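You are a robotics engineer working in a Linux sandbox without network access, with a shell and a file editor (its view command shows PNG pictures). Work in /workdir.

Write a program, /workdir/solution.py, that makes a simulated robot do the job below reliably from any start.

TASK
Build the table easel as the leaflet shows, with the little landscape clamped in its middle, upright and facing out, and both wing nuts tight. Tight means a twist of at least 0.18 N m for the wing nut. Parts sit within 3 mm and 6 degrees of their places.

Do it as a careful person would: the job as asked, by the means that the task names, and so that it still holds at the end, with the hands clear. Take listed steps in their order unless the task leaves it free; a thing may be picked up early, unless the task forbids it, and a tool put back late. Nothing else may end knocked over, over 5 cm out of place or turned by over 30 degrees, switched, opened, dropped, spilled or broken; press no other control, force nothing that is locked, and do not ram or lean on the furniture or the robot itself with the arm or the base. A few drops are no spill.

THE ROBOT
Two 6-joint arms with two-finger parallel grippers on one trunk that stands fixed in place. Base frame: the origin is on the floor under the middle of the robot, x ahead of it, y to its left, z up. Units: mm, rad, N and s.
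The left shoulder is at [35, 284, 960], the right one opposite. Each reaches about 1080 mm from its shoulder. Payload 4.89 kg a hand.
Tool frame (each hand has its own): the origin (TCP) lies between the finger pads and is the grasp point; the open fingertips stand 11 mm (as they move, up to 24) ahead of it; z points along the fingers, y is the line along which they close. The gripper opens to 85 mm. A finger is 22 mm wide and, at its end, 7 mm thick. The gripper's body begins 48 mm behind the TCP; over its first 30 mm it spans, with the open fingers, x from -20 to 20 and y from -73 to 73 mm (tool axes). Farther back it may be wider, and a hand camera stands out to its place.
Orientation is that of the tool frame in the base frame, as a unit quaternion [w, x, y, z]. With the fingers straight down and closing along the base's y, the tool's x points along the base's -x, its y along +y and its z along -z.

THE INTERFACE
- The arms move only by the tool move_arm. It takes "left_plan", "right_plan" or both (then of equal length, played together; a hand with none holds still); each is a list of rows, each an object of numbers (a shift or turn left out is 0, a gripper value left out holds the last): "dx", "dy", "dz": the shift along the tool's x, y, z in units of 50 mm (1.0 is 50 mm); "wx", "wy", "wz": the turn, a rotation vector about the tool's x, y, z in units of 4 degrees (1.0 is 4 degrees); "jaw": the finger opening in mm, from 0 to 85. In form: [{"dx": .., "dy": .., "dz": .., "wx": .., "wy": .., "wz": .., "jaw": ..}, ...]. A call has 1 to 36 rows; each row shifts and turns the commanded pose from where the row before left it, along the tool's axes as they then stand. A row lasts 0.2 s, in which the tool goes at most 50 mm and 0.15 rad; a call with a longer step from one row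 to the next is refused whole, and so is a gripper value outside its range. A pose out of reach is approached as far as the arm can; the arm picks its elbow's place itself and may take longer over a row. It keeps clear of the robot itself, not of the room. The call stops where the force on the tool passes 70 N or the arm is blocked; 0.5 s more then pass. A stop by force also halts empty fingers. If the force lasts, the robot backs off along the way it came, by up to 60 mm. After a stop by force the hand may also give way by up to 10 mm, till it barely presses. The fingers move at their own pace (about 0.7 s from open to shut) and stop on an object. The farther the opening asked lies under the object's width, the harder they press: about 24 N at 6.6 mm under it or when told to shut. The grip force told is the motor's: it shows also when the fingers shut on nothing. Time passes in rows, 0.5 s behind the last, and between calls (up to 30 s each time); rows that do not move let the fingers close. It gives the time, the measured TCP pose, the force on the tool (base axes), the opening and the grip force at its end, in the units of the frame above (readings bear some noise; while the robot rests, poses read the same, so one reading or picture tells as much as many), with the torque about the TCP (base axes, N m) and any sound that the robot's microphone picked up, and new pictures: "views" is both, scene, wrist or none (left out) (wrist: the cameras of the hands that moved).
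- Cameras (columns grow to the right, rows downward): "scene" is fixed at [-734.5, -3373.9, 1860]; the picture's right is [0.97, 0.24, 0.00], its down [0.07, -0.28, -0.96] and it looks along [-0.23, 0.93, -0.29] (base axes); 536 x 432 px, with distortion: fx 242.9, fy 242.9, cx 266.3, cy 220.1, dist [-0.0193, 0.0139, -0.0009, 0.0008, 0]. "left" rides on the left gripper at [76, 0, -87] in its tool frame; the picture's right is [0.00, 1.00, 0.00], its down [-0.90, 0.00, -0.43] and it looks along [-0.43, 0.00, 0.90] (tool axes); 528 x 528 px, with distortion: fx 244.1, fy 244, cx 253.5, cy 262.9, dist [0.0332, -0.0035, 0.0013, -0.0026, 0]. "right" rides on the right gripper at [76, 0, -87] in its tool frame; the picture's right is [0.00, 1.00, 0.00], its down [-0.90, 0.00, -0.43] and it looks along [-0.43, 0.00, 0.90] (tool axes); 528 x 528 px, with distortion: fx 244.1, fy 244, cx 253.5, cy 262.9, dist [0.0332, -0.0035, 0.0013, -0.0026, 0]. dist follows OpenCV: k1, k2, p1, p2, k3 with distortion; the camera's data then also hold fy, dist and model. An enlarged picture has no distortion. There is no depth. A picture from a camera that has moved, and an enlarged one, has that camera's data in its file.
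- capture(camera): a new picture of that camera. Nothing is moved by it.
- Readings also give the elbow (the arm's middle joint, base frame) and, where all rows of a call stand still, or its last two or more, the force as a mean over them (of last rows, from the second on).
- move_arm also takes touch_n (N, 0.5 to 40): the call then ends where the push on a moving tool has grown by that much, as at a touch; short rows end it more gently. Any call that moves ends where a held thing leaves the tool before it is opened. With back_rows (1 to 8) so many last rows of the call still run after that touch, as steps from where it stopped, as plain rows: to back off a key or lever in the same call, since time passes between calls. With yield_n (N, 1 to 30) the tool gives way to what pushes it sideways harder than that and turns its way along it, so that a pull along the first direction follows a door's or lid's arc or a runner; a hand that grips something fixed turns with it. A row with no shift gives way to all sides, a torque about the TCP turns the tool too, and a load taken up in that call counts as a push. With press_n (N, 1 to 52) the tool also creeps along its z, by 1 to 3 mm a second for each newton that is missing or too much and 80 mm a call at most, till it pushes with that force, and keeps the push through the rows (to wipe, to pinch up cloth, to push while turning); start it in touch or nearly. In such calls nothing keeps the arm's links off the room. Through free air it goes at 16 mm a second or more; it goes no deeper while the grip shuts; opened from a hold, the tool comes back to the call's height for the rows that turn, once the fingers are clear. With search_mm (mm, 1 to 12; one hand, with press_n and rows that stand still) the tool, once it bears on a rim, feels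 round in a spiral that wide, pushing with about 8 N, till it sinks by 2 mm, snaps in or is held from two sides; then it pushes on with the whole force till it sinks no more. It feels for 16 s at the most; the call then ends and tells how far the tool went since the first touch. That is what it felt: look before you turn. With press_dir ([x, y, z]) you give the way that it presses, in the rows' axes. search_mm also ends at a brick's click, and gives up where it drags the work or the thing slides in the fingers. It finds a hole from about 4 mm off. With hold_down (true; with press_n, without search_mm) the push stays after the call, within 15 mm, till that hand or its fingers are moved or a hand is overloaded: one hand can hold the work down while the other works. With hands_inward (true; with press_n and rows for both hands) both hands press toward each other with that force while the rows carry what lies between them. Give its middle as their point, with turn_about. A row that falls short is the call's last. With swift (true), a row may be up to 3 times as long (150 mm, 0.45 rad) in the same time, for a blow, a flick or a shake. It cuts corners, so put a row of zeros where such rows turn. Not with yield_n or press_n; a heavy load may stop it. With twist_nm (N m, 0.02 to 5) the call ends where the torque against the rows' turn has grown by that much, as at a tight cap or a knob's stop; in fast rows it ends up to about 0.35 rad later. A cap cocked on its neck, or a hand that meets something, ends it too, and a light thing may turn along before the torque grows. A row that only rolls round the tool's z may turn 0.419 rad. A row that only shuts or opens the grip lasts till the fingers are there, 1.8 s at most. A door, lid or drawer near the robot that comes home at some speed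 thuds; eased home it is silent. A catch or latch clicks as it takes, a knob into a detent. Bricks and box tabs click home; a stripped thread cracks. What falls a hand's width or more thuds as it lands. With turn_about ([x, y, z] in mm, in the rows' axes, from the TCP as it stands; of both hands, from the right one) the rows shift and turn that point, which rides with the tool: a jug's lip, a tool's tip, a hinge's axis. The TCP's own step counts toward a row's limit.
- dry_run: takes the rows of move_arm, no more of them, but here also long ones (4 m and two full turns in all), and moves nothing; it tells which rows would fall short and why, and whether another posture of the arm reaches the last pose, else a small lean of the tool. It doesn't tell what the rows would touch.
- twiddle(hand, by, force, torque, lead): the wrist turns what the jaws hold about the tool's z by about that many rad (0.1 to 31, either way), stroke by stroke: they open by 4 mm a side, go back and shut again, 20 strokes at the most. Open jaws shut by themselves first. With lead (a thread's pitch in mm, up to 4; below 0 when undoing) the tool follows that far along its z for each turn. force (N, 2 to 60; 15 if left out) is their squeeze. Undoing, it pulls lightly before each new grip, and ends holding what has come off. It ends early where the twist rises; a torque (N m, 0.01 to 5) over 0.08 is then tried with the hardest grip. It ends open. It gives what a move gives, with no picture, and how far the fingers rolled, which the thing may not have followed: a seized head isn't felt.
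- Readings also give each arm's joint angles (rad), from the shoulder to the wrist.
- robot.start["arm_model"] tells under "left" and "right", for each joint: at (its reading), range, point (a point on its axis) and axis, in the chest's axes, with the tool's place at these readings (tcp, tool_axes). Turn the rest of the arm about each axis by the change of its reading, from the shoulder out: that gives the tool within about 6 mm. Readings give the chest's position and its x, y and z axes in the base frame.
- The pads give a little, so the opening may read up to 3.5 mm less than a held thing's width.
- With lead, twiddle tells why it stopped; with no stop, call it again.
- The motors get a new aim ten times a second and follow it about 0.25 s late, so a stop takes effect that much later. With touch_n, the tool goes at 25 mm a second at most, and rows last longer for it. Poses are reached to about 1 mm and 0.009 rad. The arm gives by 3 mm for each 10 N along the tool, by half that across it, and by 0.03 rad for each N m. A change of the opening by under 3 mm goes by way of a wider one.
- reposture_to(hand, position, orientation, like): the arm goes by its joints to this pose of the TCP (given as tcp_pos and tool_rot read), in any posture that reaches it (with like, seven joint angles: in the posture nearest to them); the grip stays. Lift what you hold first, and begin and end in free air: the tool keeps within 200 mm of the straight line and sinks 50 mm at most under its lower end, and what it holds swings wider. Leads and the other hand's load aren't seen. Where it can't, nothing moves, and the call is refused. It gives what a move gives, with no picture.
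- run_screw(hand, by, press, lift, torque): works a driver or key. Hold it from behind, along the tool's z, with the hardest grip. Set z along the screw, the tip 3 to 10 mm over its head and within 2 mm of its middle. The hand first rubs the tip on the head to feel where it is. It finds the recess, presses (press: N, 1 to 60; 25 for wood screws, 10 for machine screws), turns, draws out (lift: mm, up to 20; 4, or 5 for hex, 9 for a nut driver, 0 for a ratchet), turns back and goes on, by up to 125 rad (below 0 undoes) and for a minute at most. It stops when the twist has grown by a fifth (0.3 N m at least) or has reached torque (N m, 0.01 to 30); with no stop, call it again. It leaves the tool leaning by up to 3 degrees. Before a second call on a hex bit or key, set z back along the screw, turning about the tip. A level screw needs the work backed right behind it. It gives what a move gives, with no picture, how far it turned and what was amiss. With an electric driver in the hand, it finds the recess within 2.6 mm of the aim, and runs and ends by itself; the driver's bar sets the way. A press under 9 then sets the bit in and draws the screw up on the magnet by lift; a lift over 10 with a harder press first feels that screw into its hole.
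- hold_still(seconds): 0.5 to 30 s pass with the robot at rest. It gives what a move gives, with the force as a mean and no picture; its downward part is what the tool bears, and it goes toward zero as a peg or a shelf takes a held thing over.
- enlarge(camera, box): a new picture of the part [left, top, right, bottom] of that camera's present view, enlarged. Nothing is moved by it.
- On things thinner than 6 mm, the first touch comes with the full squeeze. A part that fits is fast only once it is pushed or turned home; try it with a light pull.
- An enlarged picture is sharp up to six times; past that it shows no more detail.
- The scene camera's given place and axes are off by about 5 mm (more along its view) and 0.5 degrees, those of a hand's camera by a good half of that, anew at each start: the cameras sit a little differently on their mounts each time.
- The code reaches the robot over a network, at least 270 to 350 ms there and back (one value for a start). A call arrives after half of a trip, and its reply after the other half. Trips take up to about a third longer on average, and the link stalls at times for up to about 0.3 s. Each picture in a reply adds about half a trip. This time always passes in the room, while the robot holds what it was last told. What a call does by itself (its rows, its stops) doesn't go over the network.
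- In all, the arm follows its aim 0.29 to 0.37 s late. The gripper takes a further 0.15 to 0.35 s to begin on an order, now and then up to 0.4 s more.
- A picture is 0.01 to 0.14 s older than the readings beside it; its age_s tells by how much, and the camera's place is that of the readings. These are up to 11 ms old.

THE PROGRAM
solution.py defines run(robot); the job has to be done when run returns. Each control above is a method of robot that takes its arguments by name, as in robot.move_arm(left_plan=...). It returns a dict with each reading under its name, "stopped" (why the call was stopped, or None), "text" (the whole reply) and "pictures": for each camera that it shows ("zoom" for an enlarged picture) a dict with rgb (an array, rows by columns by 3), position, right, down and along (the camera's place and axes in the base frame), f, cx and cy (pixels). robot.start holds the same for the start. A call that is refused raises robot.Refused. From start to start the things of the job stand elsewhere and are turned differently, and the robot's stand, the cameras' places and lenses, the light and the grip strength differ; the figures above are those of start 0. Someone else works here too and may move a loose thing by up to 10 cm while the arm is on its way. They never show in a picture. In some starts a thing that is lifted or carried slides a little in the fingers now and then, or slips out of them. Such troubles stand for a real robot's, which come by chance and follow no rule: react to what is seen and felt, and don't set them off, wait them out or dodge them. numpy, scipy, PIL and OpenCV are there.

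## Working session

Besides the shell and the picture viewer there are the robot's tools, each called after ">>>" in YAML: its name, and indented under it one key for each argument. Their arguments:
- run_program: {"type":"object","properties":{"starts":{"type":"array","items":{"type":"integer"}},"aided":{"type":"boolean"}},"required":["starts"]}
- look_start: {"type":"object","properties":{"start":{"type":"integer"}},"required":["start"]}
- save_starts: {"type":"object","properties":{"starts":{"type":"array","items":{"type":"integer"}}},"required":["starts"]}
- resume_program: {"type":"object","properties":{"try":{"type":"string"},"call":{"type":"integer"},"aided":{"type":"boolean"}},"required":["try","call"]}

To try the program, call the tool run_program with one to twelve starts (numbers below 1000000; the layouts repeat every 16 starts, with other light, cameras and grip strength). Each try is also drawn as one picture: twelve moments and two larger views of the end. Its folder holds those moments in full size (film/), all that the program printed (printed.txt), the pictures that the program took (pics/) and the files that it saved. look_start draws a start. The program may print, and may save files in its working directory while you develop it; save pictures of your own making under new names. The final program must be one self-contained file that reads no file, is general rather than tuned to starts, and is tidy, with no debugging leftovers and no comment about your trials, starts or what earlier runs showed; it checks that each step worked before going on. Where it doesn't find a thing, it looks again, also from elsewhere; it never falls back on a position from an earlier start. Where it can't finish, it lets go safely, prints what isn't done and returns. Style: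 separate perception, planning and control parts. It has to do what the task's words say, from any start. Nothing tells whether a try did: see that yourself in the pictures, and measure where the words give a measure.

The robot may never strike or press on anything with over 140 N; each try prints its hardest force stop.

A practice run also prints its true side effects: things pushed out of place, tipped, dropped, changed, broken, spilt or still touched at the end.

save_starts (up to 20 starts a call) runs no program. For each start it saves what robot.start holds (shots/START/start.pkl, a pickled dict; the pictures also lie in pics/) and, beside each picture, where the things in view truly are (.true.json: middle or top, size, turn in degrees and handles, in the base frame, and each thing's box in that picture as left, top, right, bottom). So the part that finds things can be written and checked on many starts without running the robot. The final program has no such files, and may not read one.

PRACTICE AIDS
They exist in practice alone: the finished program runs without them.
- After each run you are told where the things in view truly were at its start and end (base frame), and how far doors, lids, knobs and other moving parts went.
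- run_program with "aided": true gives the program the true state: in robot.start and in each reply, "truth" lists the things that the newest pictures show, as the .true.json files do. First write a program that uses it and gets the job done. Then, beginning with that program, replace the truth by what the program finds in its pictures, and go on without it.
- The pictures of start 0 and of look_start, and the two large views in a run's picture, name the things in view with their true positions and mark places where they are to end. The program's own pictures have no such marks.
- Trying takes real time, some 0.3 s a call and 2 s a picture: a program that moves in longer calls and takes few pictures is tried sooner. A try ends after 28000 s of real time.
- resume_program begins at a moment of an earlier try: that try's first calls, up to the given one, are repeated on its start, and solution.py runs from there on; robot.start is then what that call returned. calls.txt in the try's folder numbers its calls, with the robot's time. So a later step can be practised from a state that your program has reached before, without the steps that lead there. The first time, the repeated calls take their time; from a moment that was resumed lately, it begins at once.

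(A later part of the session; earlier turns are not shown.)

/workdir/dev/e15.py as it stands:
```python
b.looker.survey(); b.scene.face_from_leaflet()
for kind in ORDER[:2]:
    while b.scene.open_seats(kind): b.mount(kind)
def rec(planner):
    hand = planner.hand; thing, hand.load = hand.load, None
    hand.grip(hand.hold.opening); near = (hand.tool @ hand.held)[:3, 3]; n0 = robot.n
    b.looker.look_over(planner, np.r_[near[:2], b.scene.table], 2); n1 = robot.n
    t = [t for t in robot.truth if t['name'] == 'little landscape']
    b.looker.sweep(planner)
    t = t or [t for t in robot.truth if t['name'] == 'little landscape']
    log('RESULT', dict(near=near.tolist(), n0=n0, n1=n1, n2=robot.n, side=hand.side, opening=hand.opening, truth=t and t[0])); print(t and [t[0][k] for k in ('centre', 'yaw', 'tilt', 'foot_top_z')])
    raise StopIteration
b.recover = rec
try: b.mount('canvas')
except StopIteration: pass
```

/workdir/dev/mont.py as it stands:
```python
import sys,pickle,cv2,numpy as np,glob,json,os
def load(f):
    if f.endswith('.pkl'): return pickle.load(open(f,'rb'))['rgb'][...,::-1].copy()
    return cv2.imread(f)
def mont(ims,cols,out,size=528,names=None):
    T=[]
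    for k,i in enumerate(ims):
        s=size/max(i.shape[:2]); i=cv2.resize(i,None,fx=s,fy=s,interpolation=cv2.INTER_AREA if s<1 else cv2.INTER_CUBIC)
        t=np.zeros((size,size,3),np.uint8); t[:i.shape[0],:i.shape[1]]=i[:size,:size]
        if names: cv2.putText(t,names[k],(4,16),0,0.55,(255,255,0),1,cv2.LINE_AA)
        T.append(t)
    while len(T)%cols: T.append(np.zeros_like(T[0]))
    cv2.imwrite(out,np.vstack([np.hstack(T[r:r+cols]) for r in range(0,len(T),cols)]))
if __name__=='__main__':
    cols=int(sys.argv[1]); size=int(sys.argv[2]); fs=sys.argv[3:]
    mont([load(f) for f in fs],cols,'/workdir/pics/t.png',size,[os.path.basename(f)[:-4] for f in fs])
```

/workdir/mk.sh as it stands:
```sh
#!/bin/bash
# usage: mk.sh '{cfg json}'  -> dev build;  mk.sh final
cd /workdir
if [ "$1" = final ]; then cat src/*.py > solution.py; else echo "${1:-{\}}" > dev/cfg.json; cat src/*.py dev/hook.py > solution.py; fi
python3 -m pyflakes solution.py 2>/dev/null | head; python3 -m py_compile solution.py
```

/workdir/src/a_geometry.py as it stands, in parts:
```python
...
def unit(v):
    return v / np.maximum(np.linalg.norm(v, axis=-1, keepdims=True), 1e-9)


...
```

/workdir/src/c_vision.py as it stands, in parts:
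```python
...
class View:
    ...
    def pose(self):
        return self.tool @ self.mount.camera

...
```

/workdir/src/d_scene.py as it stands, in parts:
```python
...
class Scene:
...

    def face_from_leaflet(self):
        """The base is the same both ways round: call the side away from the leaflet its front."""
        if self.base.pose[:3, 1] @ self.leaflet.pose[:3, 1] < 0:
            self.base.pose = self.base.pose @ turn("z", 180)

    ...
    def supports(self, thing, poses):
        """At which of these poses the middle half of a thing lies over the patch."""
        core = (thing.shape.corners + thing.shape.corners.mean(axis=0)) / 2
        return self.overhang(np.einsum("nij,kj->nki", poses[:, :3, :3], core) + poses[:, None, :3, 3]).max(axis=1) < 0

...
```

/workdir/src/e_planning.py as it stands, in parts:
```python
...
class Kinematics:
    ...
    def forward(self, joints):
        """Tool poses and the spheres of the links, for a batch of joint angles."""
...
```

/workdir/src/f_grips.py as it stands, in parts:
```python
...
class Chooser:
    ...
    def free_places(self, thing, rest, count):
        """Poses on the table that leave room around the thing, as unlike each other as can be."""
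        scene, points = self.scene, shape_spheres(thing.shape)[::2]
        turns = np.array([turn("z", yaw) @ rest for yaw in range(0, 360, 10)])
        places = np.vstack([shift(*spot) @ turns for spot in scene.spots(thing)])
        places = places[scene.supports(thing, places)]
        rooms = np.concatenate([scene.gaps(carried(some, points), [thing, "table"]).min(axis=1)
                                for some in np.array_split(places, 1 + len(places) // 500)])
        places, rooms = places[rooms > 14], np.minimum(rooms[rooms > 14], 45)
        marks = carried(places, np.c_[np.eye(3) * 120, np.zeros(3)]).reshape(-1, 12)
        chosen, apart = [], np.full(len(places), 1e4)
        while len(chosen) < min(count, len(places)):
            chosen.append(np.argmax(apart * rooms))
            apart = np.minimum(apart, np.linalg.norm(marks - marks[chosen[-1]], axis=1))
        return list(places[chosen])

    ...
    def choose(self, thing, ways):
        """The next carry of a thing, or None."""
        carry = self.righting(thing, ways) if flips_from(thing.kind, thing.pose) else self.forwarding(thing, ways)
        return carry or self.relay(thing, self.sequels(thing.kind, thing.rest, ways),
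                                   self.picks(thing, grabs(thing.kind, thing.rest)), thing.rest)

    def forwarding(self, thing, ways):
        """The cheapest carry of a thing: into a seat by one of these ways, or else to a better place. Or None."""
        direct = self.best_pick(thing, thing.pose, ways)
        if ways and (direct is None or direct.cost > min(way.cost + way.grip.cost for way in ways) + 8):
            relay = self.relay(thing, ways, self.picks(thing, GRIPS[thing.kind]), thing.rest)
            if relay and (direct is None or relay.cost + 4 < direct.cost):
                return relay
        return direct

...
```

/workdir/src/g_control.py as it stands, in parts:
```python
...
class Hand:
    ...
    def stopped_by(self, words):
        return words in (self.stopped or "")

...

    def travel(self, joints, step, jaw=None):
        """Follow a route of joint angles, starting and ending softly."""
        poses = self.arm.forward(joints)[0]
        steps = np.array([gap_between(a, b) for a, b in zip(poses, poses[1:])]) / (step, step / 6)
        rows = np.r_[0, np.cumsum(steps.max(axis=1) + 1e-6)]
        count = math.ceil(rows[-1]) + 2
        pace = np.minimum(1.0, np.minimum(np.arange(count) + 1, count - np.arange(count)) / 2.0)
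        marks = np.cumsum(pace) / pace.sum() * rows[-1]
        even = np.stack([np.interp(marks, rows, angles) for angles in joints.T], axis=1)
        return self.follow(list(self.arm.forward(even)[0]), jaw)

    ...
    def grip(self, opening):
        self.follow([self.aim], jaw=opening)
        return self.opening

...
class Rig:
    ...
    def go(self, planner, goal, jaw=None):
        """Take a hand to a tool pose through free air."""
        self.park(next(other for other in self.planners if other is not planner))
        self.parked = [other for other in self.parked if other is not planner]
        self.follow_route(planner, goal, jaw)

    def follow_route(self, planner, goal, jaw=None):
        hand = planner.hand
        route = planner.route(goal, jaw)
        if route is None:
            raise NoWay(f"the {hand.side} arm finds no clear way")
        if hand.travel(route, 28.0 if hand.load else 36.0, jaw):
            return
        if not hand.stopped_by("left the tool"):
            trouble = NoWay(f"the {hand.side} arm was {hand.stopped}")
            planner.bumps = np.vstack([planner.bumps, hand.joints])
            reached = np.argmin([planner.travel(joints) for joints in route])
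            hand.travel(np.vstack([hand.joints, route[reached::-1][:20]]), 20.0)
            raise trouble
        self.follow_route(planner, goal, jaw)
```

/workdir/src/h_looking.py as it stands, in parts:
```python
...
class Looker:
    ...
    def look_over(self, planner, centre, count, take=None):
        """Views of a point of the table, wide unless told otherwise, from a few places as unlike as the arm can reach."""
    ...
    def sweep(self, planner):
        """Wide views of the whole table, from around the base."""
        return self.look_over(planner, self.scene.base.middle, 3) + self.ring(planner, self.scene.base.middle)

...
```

>>> look_start:
  start: 4

```text
t: 0.0
left_tcp_pos: [529.5, 183.9, 1075.6]
left_tool_rot: [0.0, 0.0, 1.0, 0.0]
left_ft_force: [-0.7, 0.4, 0.4]
left_ft_torque: [0.03, -0.02, -0.02]
left_finger_gap: 85.2
left_grasp_force: 0.0
left_joint angles: [0.208, 0.051, 0.0, 1.691, 1.742, 1.571, 0.208]
left_elbow: [80.0, 409.2, 1384.6]
right_tcp_pos: [508.9, -234.9, 1035.1]
right_tool_rot: [0.0, 0.0, 1.0, 0.0]
right_ft_force: [0.7, 1.0, 0.6]
right_ft_torque: [0.02, -0.04, -0.05]
right_finger_gap: 85.3
right_grasp_force: 0.1
right_joint angles: [0.112, -0.024, 0.0, 1.873, 1.848, 1.571, 0.112]
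right_elbow: [48.7, -413.3, 1386.5]
chest position: [-0.1, 0.0, 960.0]
chest axes: [[1.0, 0.0, 0.0], [0.0, 1.0, 0.0], [0.0, 0.0, 1.0]]
pictures: runs/042_start4/pics/000_scene.png, runs/042_start4/pics/000_right.png, runs/042_start4/pics/000_left.png
```

```bash
cd /workdir; python3 dev/mont.py 2 760 runs/042_start4/pics/000_left.png runs/042_start4/pics/000_right.png; ls data | head -50 | tr '\n' ' '
```

```text
cal.pkl s0.pkl s1.pkl s10.pkl s11.pkl s12.pkl s13.pkl s2.pkl s3.pkl s4.pkl s5.pkl s6.pkl s7.pkl s8.pkl s9.pkl scene0.pkl scene1.pkl scene10.pkl scene11.pkl scene12.pkl scene13.pkl scene2.pkl scene3.pkl scene4.pkl scene5.pkl scene6.pkl scene7.pkl scene8.pkl scene9.pkl 
```

View /workdir/pics/t.png

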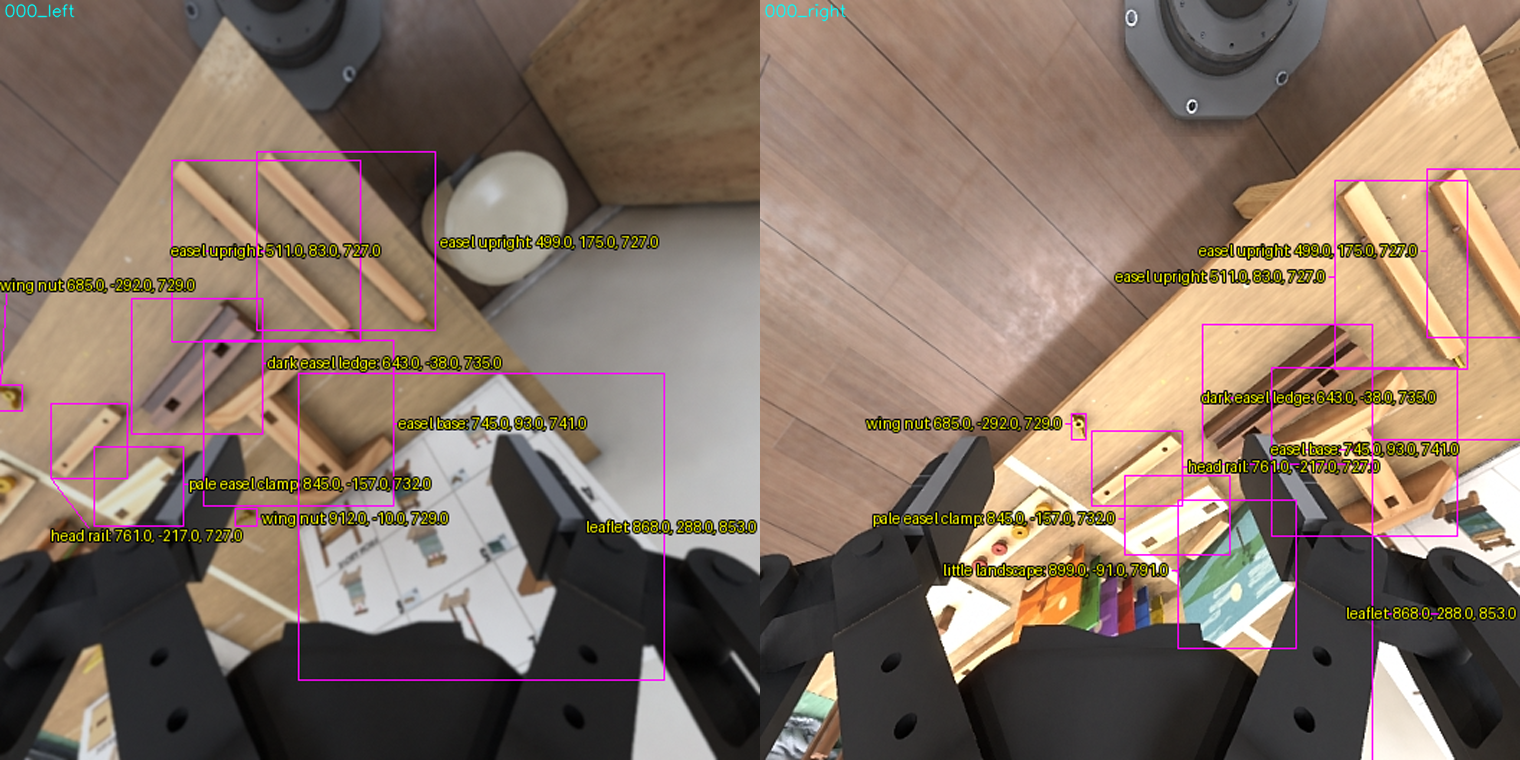

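```bash
cd /workdir; cat > dev/sub.py <<'E'
def sub(f,a,b,n=1):
    f='/workdir/'+f; s=open(f).read(); assert s.count(a)==n,(f,a,s.count(a)); open(f,'w').write(s.replace(a,b))
E
cd dev; python3 - <<'E'
from sub import sub
sub('src/d_scene.py','''    def face_from_leaflet(self):
        """The base is the same both ways round: call the side away from the leaflet its front."""
        if self.base.pose[:3, 1] @ self.leaflet.pose[:3, 1] < 0:''','''    def face_out(self):
        """The base is the same both ways round: call the side toward the robot and away from the leaflet its front."""
        if self.base.pose[:2, 1] @ (self.leaflet.pose[:2, 1] + unit(self.base.pose[:2, 3])) < 0:''')
sub('src/j_job.py','face_from_leaflet','face_out')
sub('src/g_control.py','''    def travel(self, joints, step, jaw=None):''','''    def travel(self, joints, step):''')
sub('src/g_control.py','''list(self.arm.forward(even)[0]), jaw)''','''list(self.arm.forward(even)[0]))''')
sub('src/g_control.py','''"""Take a hand to a tool pose through free air."""''','''"""Take a hand to a tool pose through free air, and set its fingers to an opening there."""''')
sub('src/g_control.py','''        if hand.travel(route, 28.0 if hand.load else 36.0, jaw):
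            return
        if not hand.stopped_by("left the tool"):
''','''        if not hand.travel(route, 28.0 if hand.load else 36.0):
''')
sub('src/g_control.py','''            raise trouble
        self.follow_route(planner, goal, jaw)
''','''            raise trouble
        if jaw and abs(jaw - hand.opening) > 1.0:
            hand.grip(jaw)
''')
sub('src/f_grips.py','''        places = places[scene.supports(thing, places)]
''','''        places = places[scene.supports(thing, places)]
        if thing.pose is not None:
            places = places[np.abs((places - thing.pose) * (120, 120, 120, 1)).max(axis=(1, 2)) > 30]
''')
sub('src/f_grips.py','''"""Poses on the table that leave room around the thing, as unlike each other as can be."""''','''"""Other poses on the table that leave room around the thing, as unlike each other as can be."""''')
sub('src/f_grips.py','''        """The next carry of a thing, or None."""
''','''        """The next carry of a thing, or None."""
        if not ways:
            return None
''')
sub('src/f_grips.py','''        if ways and (direct is None or direct.cost > min(way.cost + way.grip.cost for way in ways) + 8):''','''        if direct is None or direct.cost > min(way.cost + way.grip.cost for way in ways) + 8:''')
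E
cd ..; sed -i 's/face_from_leaflet/face_out/' dev/*.py
python3 - <<'E'
s=open('/workdir/dev/e15.py').read()
s=s.replace("b.looker.look_over(planner, np.r_[near[:2], b.scene.table], 2); n1","V = b.looker.look_over(planner, np.r_[near[:2], b.scene.table], 2); n1")
s=s.replace("    b.looker.sweep(planner)\n","    W = b.looker.look_over(planner, np.array(t[0]['centre']) if t else b.scene.base.middle, 3)\n")
s=s.replace("    raise StopIteration","    pickle.dump(dict(near=near, side=hand.side, opening=hand.opening, truth=t and t[0], first=[v.lens for v in V], more=[v.lens for v in W]), open('drop.pkl', 'wb'))\n    raise StopIteration")
open('/workdir/dev/e15.py','w').write(s)
E
cd dev; export OMP_NUM_THREADS=1; (python3 p1.py r 4 9 > /tmp/a.txt & python3 p1.py r 13 8 > /tmp/b.txt; wait); cat /tmp/a.txt /tmp/b.txt; cd ..; ./mk.sh '{"script":"/workdir/dev/e15.py","drops":1}';  python3 dev/smoke.py | tail -3
```

```text
4 0: upr r 1.3 t52| upr l 3.0 t45| led l 5.4 t0| can r 6.2 t0| [face 12 True] cla r 1.7 t0| rai r 1.2 t15| nut r 0.6 t0| nut r 3.2 t12 RELAY| nut l 0.2 t0|  other 279 11
9 0: upr r 0.4 t45| upr r 0.8 t35| led r 5.4 t0| can r 4.9 t30 RELAY| can r 2.4 t0| [face 22 True] cla r 0.6 t0| rai r 0.0 t0| nut r 0.0 t0| nut r 0.0 t0|  other 258 11
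13 0: upr r 1.0 t35| upr r 1.1 t45| led r 5.4 t0| can r 4.9 t30 RELAY| can r 2.4 t0| [face 18 True] cla r 0.6 t0| rai r 1.0 t0| nut r 0.0 t0| nut r 3.7 t0 RELAY| nut l 3.7 t0|  other 246 14
8 0: upr r 5.2 t45| upr r 6.3 t25 RELAY| upr r 3.5 t45| led r 8.9 t0| can r 2.4 t0| [face 25 True] cla r 0.6 t0| rai r 0.0 t0| nut r 0.0 t0| nut r 0.5 t0|  other 407 10
<run_path>.NoWay: the left arm was short of its aim
calls 2 cpu 0 real 0
```

```bash
cd /workdir; ls; ls runs | tail -20; cat mk.sh; cat dev/hook.py; cat dev/e15.py; wc -l src/*.py
```

```text
__pycache__
data
dev
lg.sh
mk.sh
pics
runs
shots
solution.py
solution_035.py
src
src_033
src_034
src_040
start0
truth_tab.py
040_start108
040_start109
040_start110
040_start111
040_start112
040_start113
040_start115
041_start116
041_start117
041_start118
041_start119
041_start120
041_start122
041_start123
041_start124
041_start125
041_start126
041_start127
041_start129
042_start4
#!/bin/bash
# usage: mk.sh '{cfg json}'  -> dev build;  mk.sh final
cd /workdir
if [ "$1" = final ]; then cat src/*.py > solution.py; else echo "${1:-{\}}" > dev/cfg.json; cat src/*.py dev/hook.py > solution.py; fi
python3 -m pyflakes solution.py 2>/dev/null | head; python3 -m py_compile solution.py


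# ---------------- dev hook ----------------
import pickle, json, time, os, traceback
np.set_printoptions(precision=1, suppress=True, linewidth=170)
CFG = json.load(open('/workdir/dev/cfg.json'))
LOG = open('log.txt', 'w')
def log(*a):
    LOG.write(' '.join(map(str, a)) + '\n'); LOG.flush()
class Spy:
    def __init__(self, robot):
        self.r, self.n, self.start, self.Refused, self.truth, self.t = robot, 0, robot.start, robot.Refused, {}, 0
    def __getattr__(self, name):
        def call(**kw):
            if DROP['at'] is not None and name == 'move_arm':
                key = [k for k in kw if k.endswith('plan')][0]; rows = kw[key]
                if 'touch_n' in kw: DROP['at'] = None
                elif len(rows) >= DROP['at']:
                    at, DROP['at'] = DROP['at'], None; DROP['left'] -= 1; log('DROPPING at row', at)
                    rows = rows[:at + 1]; rows[max(at - 3, 0)]['jaw'] = 23.0
                    call(**{key: rows}); call(**{key: [{}] * 3}); reply = call(**{key: [{'jaw': 0.0}]})
                    return dict(reply, stopped='the held thing left the tool')
                else: DROP['at'] -= len(rows)
            reply = getattr(self.r, name)(**kw); self.n += 1
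            side = 'left' if 'left_plan' in kw or kw.get('camera') == 'left' else 'right'
            if name == 'hold_still': side = getattr(self, 'side', 'right')
            self.side = side
            o = {k: (len(v) if k.endswith('plan') else v) for k, v in kw.items()}
            jaws = [r['jaw'] for k, v in kw.items() if k.endswith('plan') for r in v if 'jaw' in r]
            g = lambda k: np.array(reply.get(side + '_' + k, np.nan))
            self.t = reply.get('t', self.t)
            if name not in ("capture","enlarge"): log(f'  #{self.n} t{self.t:.0f} {name} {o} {jaws or ""} tcp', g('tcp_pos'), 'F', g('ft_force'), 'T', g('ft_torque') * 100, 'gap', g('finger_gap'), (reply['stopped'] or '').replace('the force on the tool changed by as much as was asked; the commanded pose now lies on the row\'s line, as far along as the tool got','TOUCH').replace('the torque grew by the amount asked; the commanded pose is now the measured one','TWIST'), ' '.join(l for l in reply['text'].split('\n') if 'sound' in l.lower() or 'heard' in l.lower()))
            x = {k: v for k, v in reply.items() if k not in self.start and 'allow' not in k and 'mean force' not in k and k not in ('taken', 'truth') and 'as was asked' not in str(v) and 'amount asked' not in str(v) and k != 'heard'}
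            if x: log('     EXTRA', x)
            if reply.get('truth'): self.truth = reply['truth']
            return reply
        return call
DROP = dict(at=None, left=CFG.get('drops', 0))
SPY = None; BUILDER = None
NAMES = {'base': 'easel base', 'upright': 'easel upright', 'ledge': 'dark easel ledge', 'canvas': 'little landscape', 'clamp': 'pale easel clamp', 'rail': 'head rail', 'nut': 'wing nut', 'leaflet': 'leaflet'}
def peek(hand, *kinds):
    hand.picture()
    for t in SPY.truth:
        if t['name'] in [NAMES[k] for k in kinds] and (t['name'] != 'wing nut' or np.linalg.norm(t['centre'] - hand.tool[:3, 3]) < 60): log('      truth', t['name'].split()[-1], t['centre'], 'yaw', t['yaw'], 'tilt', t['tilt'], 'foot', t['foot_top_z'][0])
def kind_of(shape): return next(k for k, v in SHAPES.items() if v is shape)
_fit = fit_pose; FITS = []; QUIET = [0]
def fit_pose(shape, guess, views, freedom, blockers=(), search=True):
    pose = _fit(shape, guess, views, freedom, blockers, search)
    if not QUIET[0]:
        k = kind_of(shape); mid = apply(pose, (shape.low + shape.high) / 2)
        T = [t for t in SPY.truth if t['name'] == NAMES.get(k)]
        t = min(T, key=lambda t: np.linalg.norm(t['centre'] - mid)) if T else None
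        log(f'    fit {k} moved', pose_twist(inv(guess) @ pose) * [1, 1, 1, 57.3, 57.3, 57.3], 'agree %.2f' % agreement(shape, pose, views, blockers), *(('vs truth', mid - t['centre'], 'yaw %.1f' % ((heading(pose) - t['yaw'] + 90) % 180 - 90), 'tilt %.1f/%s' % (lean(pose), t['tilt'])) if t else ()))
        for i, v in enumerate(views):
            if not hasattr(v, 'im'): v.im = np.asarray(v.lens['rgb'])[..., ::-1].copy(); v.name = 'ov/%03d_%d.jpg' % (SPY.n, i)
            e = Edges(shape, pose, v, blockers)
            if len(e.points):
                for p, o, s in zip(e.pixels, *e.match(1.5)):
                    cv2.circle(v.im, tuple(np.rint(p * 16).astype(int)), 12, (0, 255, 0) if abs(o) < 1.8 * e.slack and s > .2 else (0, 0, 255), -1, cv2.LINE_AA, 4)
            cv2.imwrite(v.name.replace('/', '_'), v.im)
        if CFG.get('keep'):
            FITS.append(dict(n=SPY.n, kind=k, guess=guess, pose=pose, freedom=freedom, search=search, blockers=[(kind_of(s), p) for s, p in blockers], truth=t,
                             views=[(v.lens, v.mount.given, v.mount.correction, v.mount.table_colour, v.opening) for v in views]))
    return pose
def wrap(cls, name, quiet=False, show=lambda r: ''):
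    f = getattr(cls, name)
    def g(*a, **k):
        t0 = time.process_time(); QUIET[0] += quiet
        if not quiet and QUIET[0] == 0: log(f'> {name}', *[x.kind for x in a if isinstance(x, Thing)], *[x for x in a if isinstance(x, str)])
        try: r = f(*a, **k)
        finally: QUIET[0] -= quiet
        if quiet and QUIET[0] == 0: log(f'< {name} cpu {time.process_time() - t0:.0f}', show(r))
        return r
    setattr(cls, name, g)
def show_carry(r):
    thing, c = r
    return c and f'{thing.kind} {c.planner.hand.side} cost {c.cost:.1f} slant {pose_slant(thing.pose @ c.grip.pose):.0f} open {c.grip.opening} ' + ('RELAY %s' % c.goal[:3, 3] if c.seat is None else '')
wrap(Looker, 'find_base', True); wrap(Looker, 'calibrate', True); wrap(Scene, 'find', True, lambda r: [t.kind for t in r]); wrap(Chooser, 'next_carry', True, show_carry)
for n, f in list(vars(Builder).items()):
    if callable(f) and n not in ('__init__', 'holder', 'build', 'fetch', 'advance'): wrap(Builder, n)
wrap(Looker, 'relocate'); wrap(Looker, 'relocate_easel')
_vinit = View.__init__
def vinit(self, picture, mount, opening): _vinit(self, picture, mount, opening); self.opening = opening
View.__init__ = vinit
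def save_state(b):
    sc = b.scene
    st = dict(scene={k: getattr(sc, k) for k in ('headroom', 'table', 'clutter', 'patch', 'holder_empty', 'wall')}, things=[{k: v for k, v in vars(t).items() if k != 'shape'} for t in sc.things], centre=b.rig.centre,
              parked=[b.rig.planners.index(p) for p in b.rig.parked],
              hands=[dict(hand={k: (v and tuple(v) if k == 'hold' else v) for k, v in vars(p.hand).items() if k not in ('robot', 'arm', 'mount', 'load')}, mount=vars(p.hand.mount), load=p.hand.load and sc.things.index(p.hand.load)) for p in b.rig.planners],
              start={k: v for k, v in SPY.start.items()})
    try: pickle.dump(st, open('state_%d.pkl' % SPY.n, 'wb')); log('STATE', SPY.n)
    except Exception as e: log('NOSTATE', e)
def load_state(robot, f):
    st = pickle.load(open(f, 'rb')); now = robot.start; robot.start = st['start']; b = Builder(robot); sc = b.scene
    vars(sc).update(st['scene']); b.rig.centre = st['centre']; b.rig.parked = [b.rig.planners[i] for i in st['parked']]
    for t, d in zip(sc.things, st['things']): vars(t).update(d)
    for p, d in zip(b.rig.planners, st['hands']):
        vars(p.hand).update(d['hand']); p.hand.hold = p.hand.hold and Grip(*p.hand.hold); 't' in now and p.hand.take_readings(now); vars(p.hand.mount).update(d['mount']); p.hand.load = None if d['load'] is None else sc.things[d['load']]
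    robot.n = int(f.split('_')[-1][:-4]); b.looker.survey = lambda: None; sc.face_out = lambda: None
    return b
_mount = Builder.mount
def mount(self, *a):
    save_state(self); return _mount(self, *a)
Builder.mount = mount
def after(cls, name, fn):
    f = getattr(cls, name)
    def g(*a, **k):
        r = f(*a, **k); fn(r, *a); return r
    setattr(cls, name, g)
after(Looker, 'fit_mounted', lambda r, s, hand, part: (log('   OFF', part.kind, r), [log('      truth', t['name'].split()[-1], t['centre'], 'yaw', t['yaw'], 'tilt', t['tilt'], 'foot', t['foot_top_z'][0]) for t in SPY.truth if t['name'] in (NAMES['base'], NAMES[part.kind])]))
after(Wrench, 'draw_tight', lambda r, s: log('   TWIST %.2f height %.1f' % (r, s.height)))
after(Scene, 'put', lambda r, s, th, pose: QUIET[0] and log('    put', th.kind, th.middle, 'yaw %.0f lean %.0f' % (heading(pose), lean(pose))))
RND = np.random.default_rng()
def arm_drop(r, s, thing, hand, grip):
    if thing.kind == 'canvas' and DROP['left'] > 0 and hand.hold.width > 0:
        u = RND.random(); DROP['at'] = int(RND.integers(5, 7) if u < 0.25 else RND.integers(12, 20) if u < 0.65 else RND.integers(20, 34))
after(Builder, 'grasp', arm_drop)
_rec = Builder.recover
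def recover(self, planner):
    peek(planner.hand, planner.hand.load.kind); return _rec(self, planner)
Builder.recover = recover
_print = print
def print(*a):
    log('PRINT', *a); _print(*a)
_run = run
def run(robot):
    global SPY, Builder
    SPY = Spy(robot); t0 = time.time()
    b = load_state(SPY, CFG['state']) if CFG.get('state') else Builder(SPY)
    try:
        if CFG.get('script'): exec(open(CFG['script']).read(), dict(globals(), b=b, robot=SPY))
        else: Builder = lambda robot: b; _run(SPY)
    except Exception: log(traceback.format_exc()[-900:]); print(traceback.format_exc().split('\n')[-2])
    save_state(b)
    if FITS: pickle.dump(FITS, open('fits.pkl', 'wb'))
    print('calls', SPY.n, 'cpu', round(time.process_time()), 'real', round(time.time() - t0))
b.looker.survey(); b.scene.face_out()
for kind in ORDER[:2]:
    while b.scene.open_seats(kind): b.mount(kind)
def rec(planner):
    hand = planner.hand; thing, hand.load = hand.load, None
    hand.grip(hand.hold.opening); near = (hand.tool @ hand.held)[:3, 3]; n0 = robot.n
    V = b.looker.look_over(planner, np.r_[near[:2], b.scene.table], 2); n1 = robot.n
    t = [t for t in robot.truth if t['name'] == 'little landscape']
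    W = b.looker.look_over(planner, np.array(t[0]['centre']) if t else b.scene.base.middle, 3)
    t = t or [t for t in robot.truth if t['name'] == 'little landscape']
    log('RESULT', dict(near=near.tolist(), n0=n0, n1=n1, n2=robot.n, side=hand.side, opening=hand.opening, truth=t and t[0])); print(t and [t[0][k] for k in ('centre', 'yaw', 'tilt', 'foot_top_z')])
    pickle.dump(dict(near=near, side=hand.side, opening=hand.opening, truth=t and t[0], first=[v.lens for v in V], more=[v.lens for v in W]), open('drop.pkl', 'wb'))
    raise StopIteration
b.recover = rec
try: b.mount('canvas')
except StopIteration: pass
   175 src/a_geometry.py
   213 src/b_kit.py
   263 src/c_vision.py
   207 src/d_detect.py
   279 src/d_scene.py
   294 src/e_planning.py
   311 src/f_grips.py
   190 src/g_control.py
   293 src/h_looking.py
    96 src/i_nuts.py
   272 src/j_job.py
  2593 total
```

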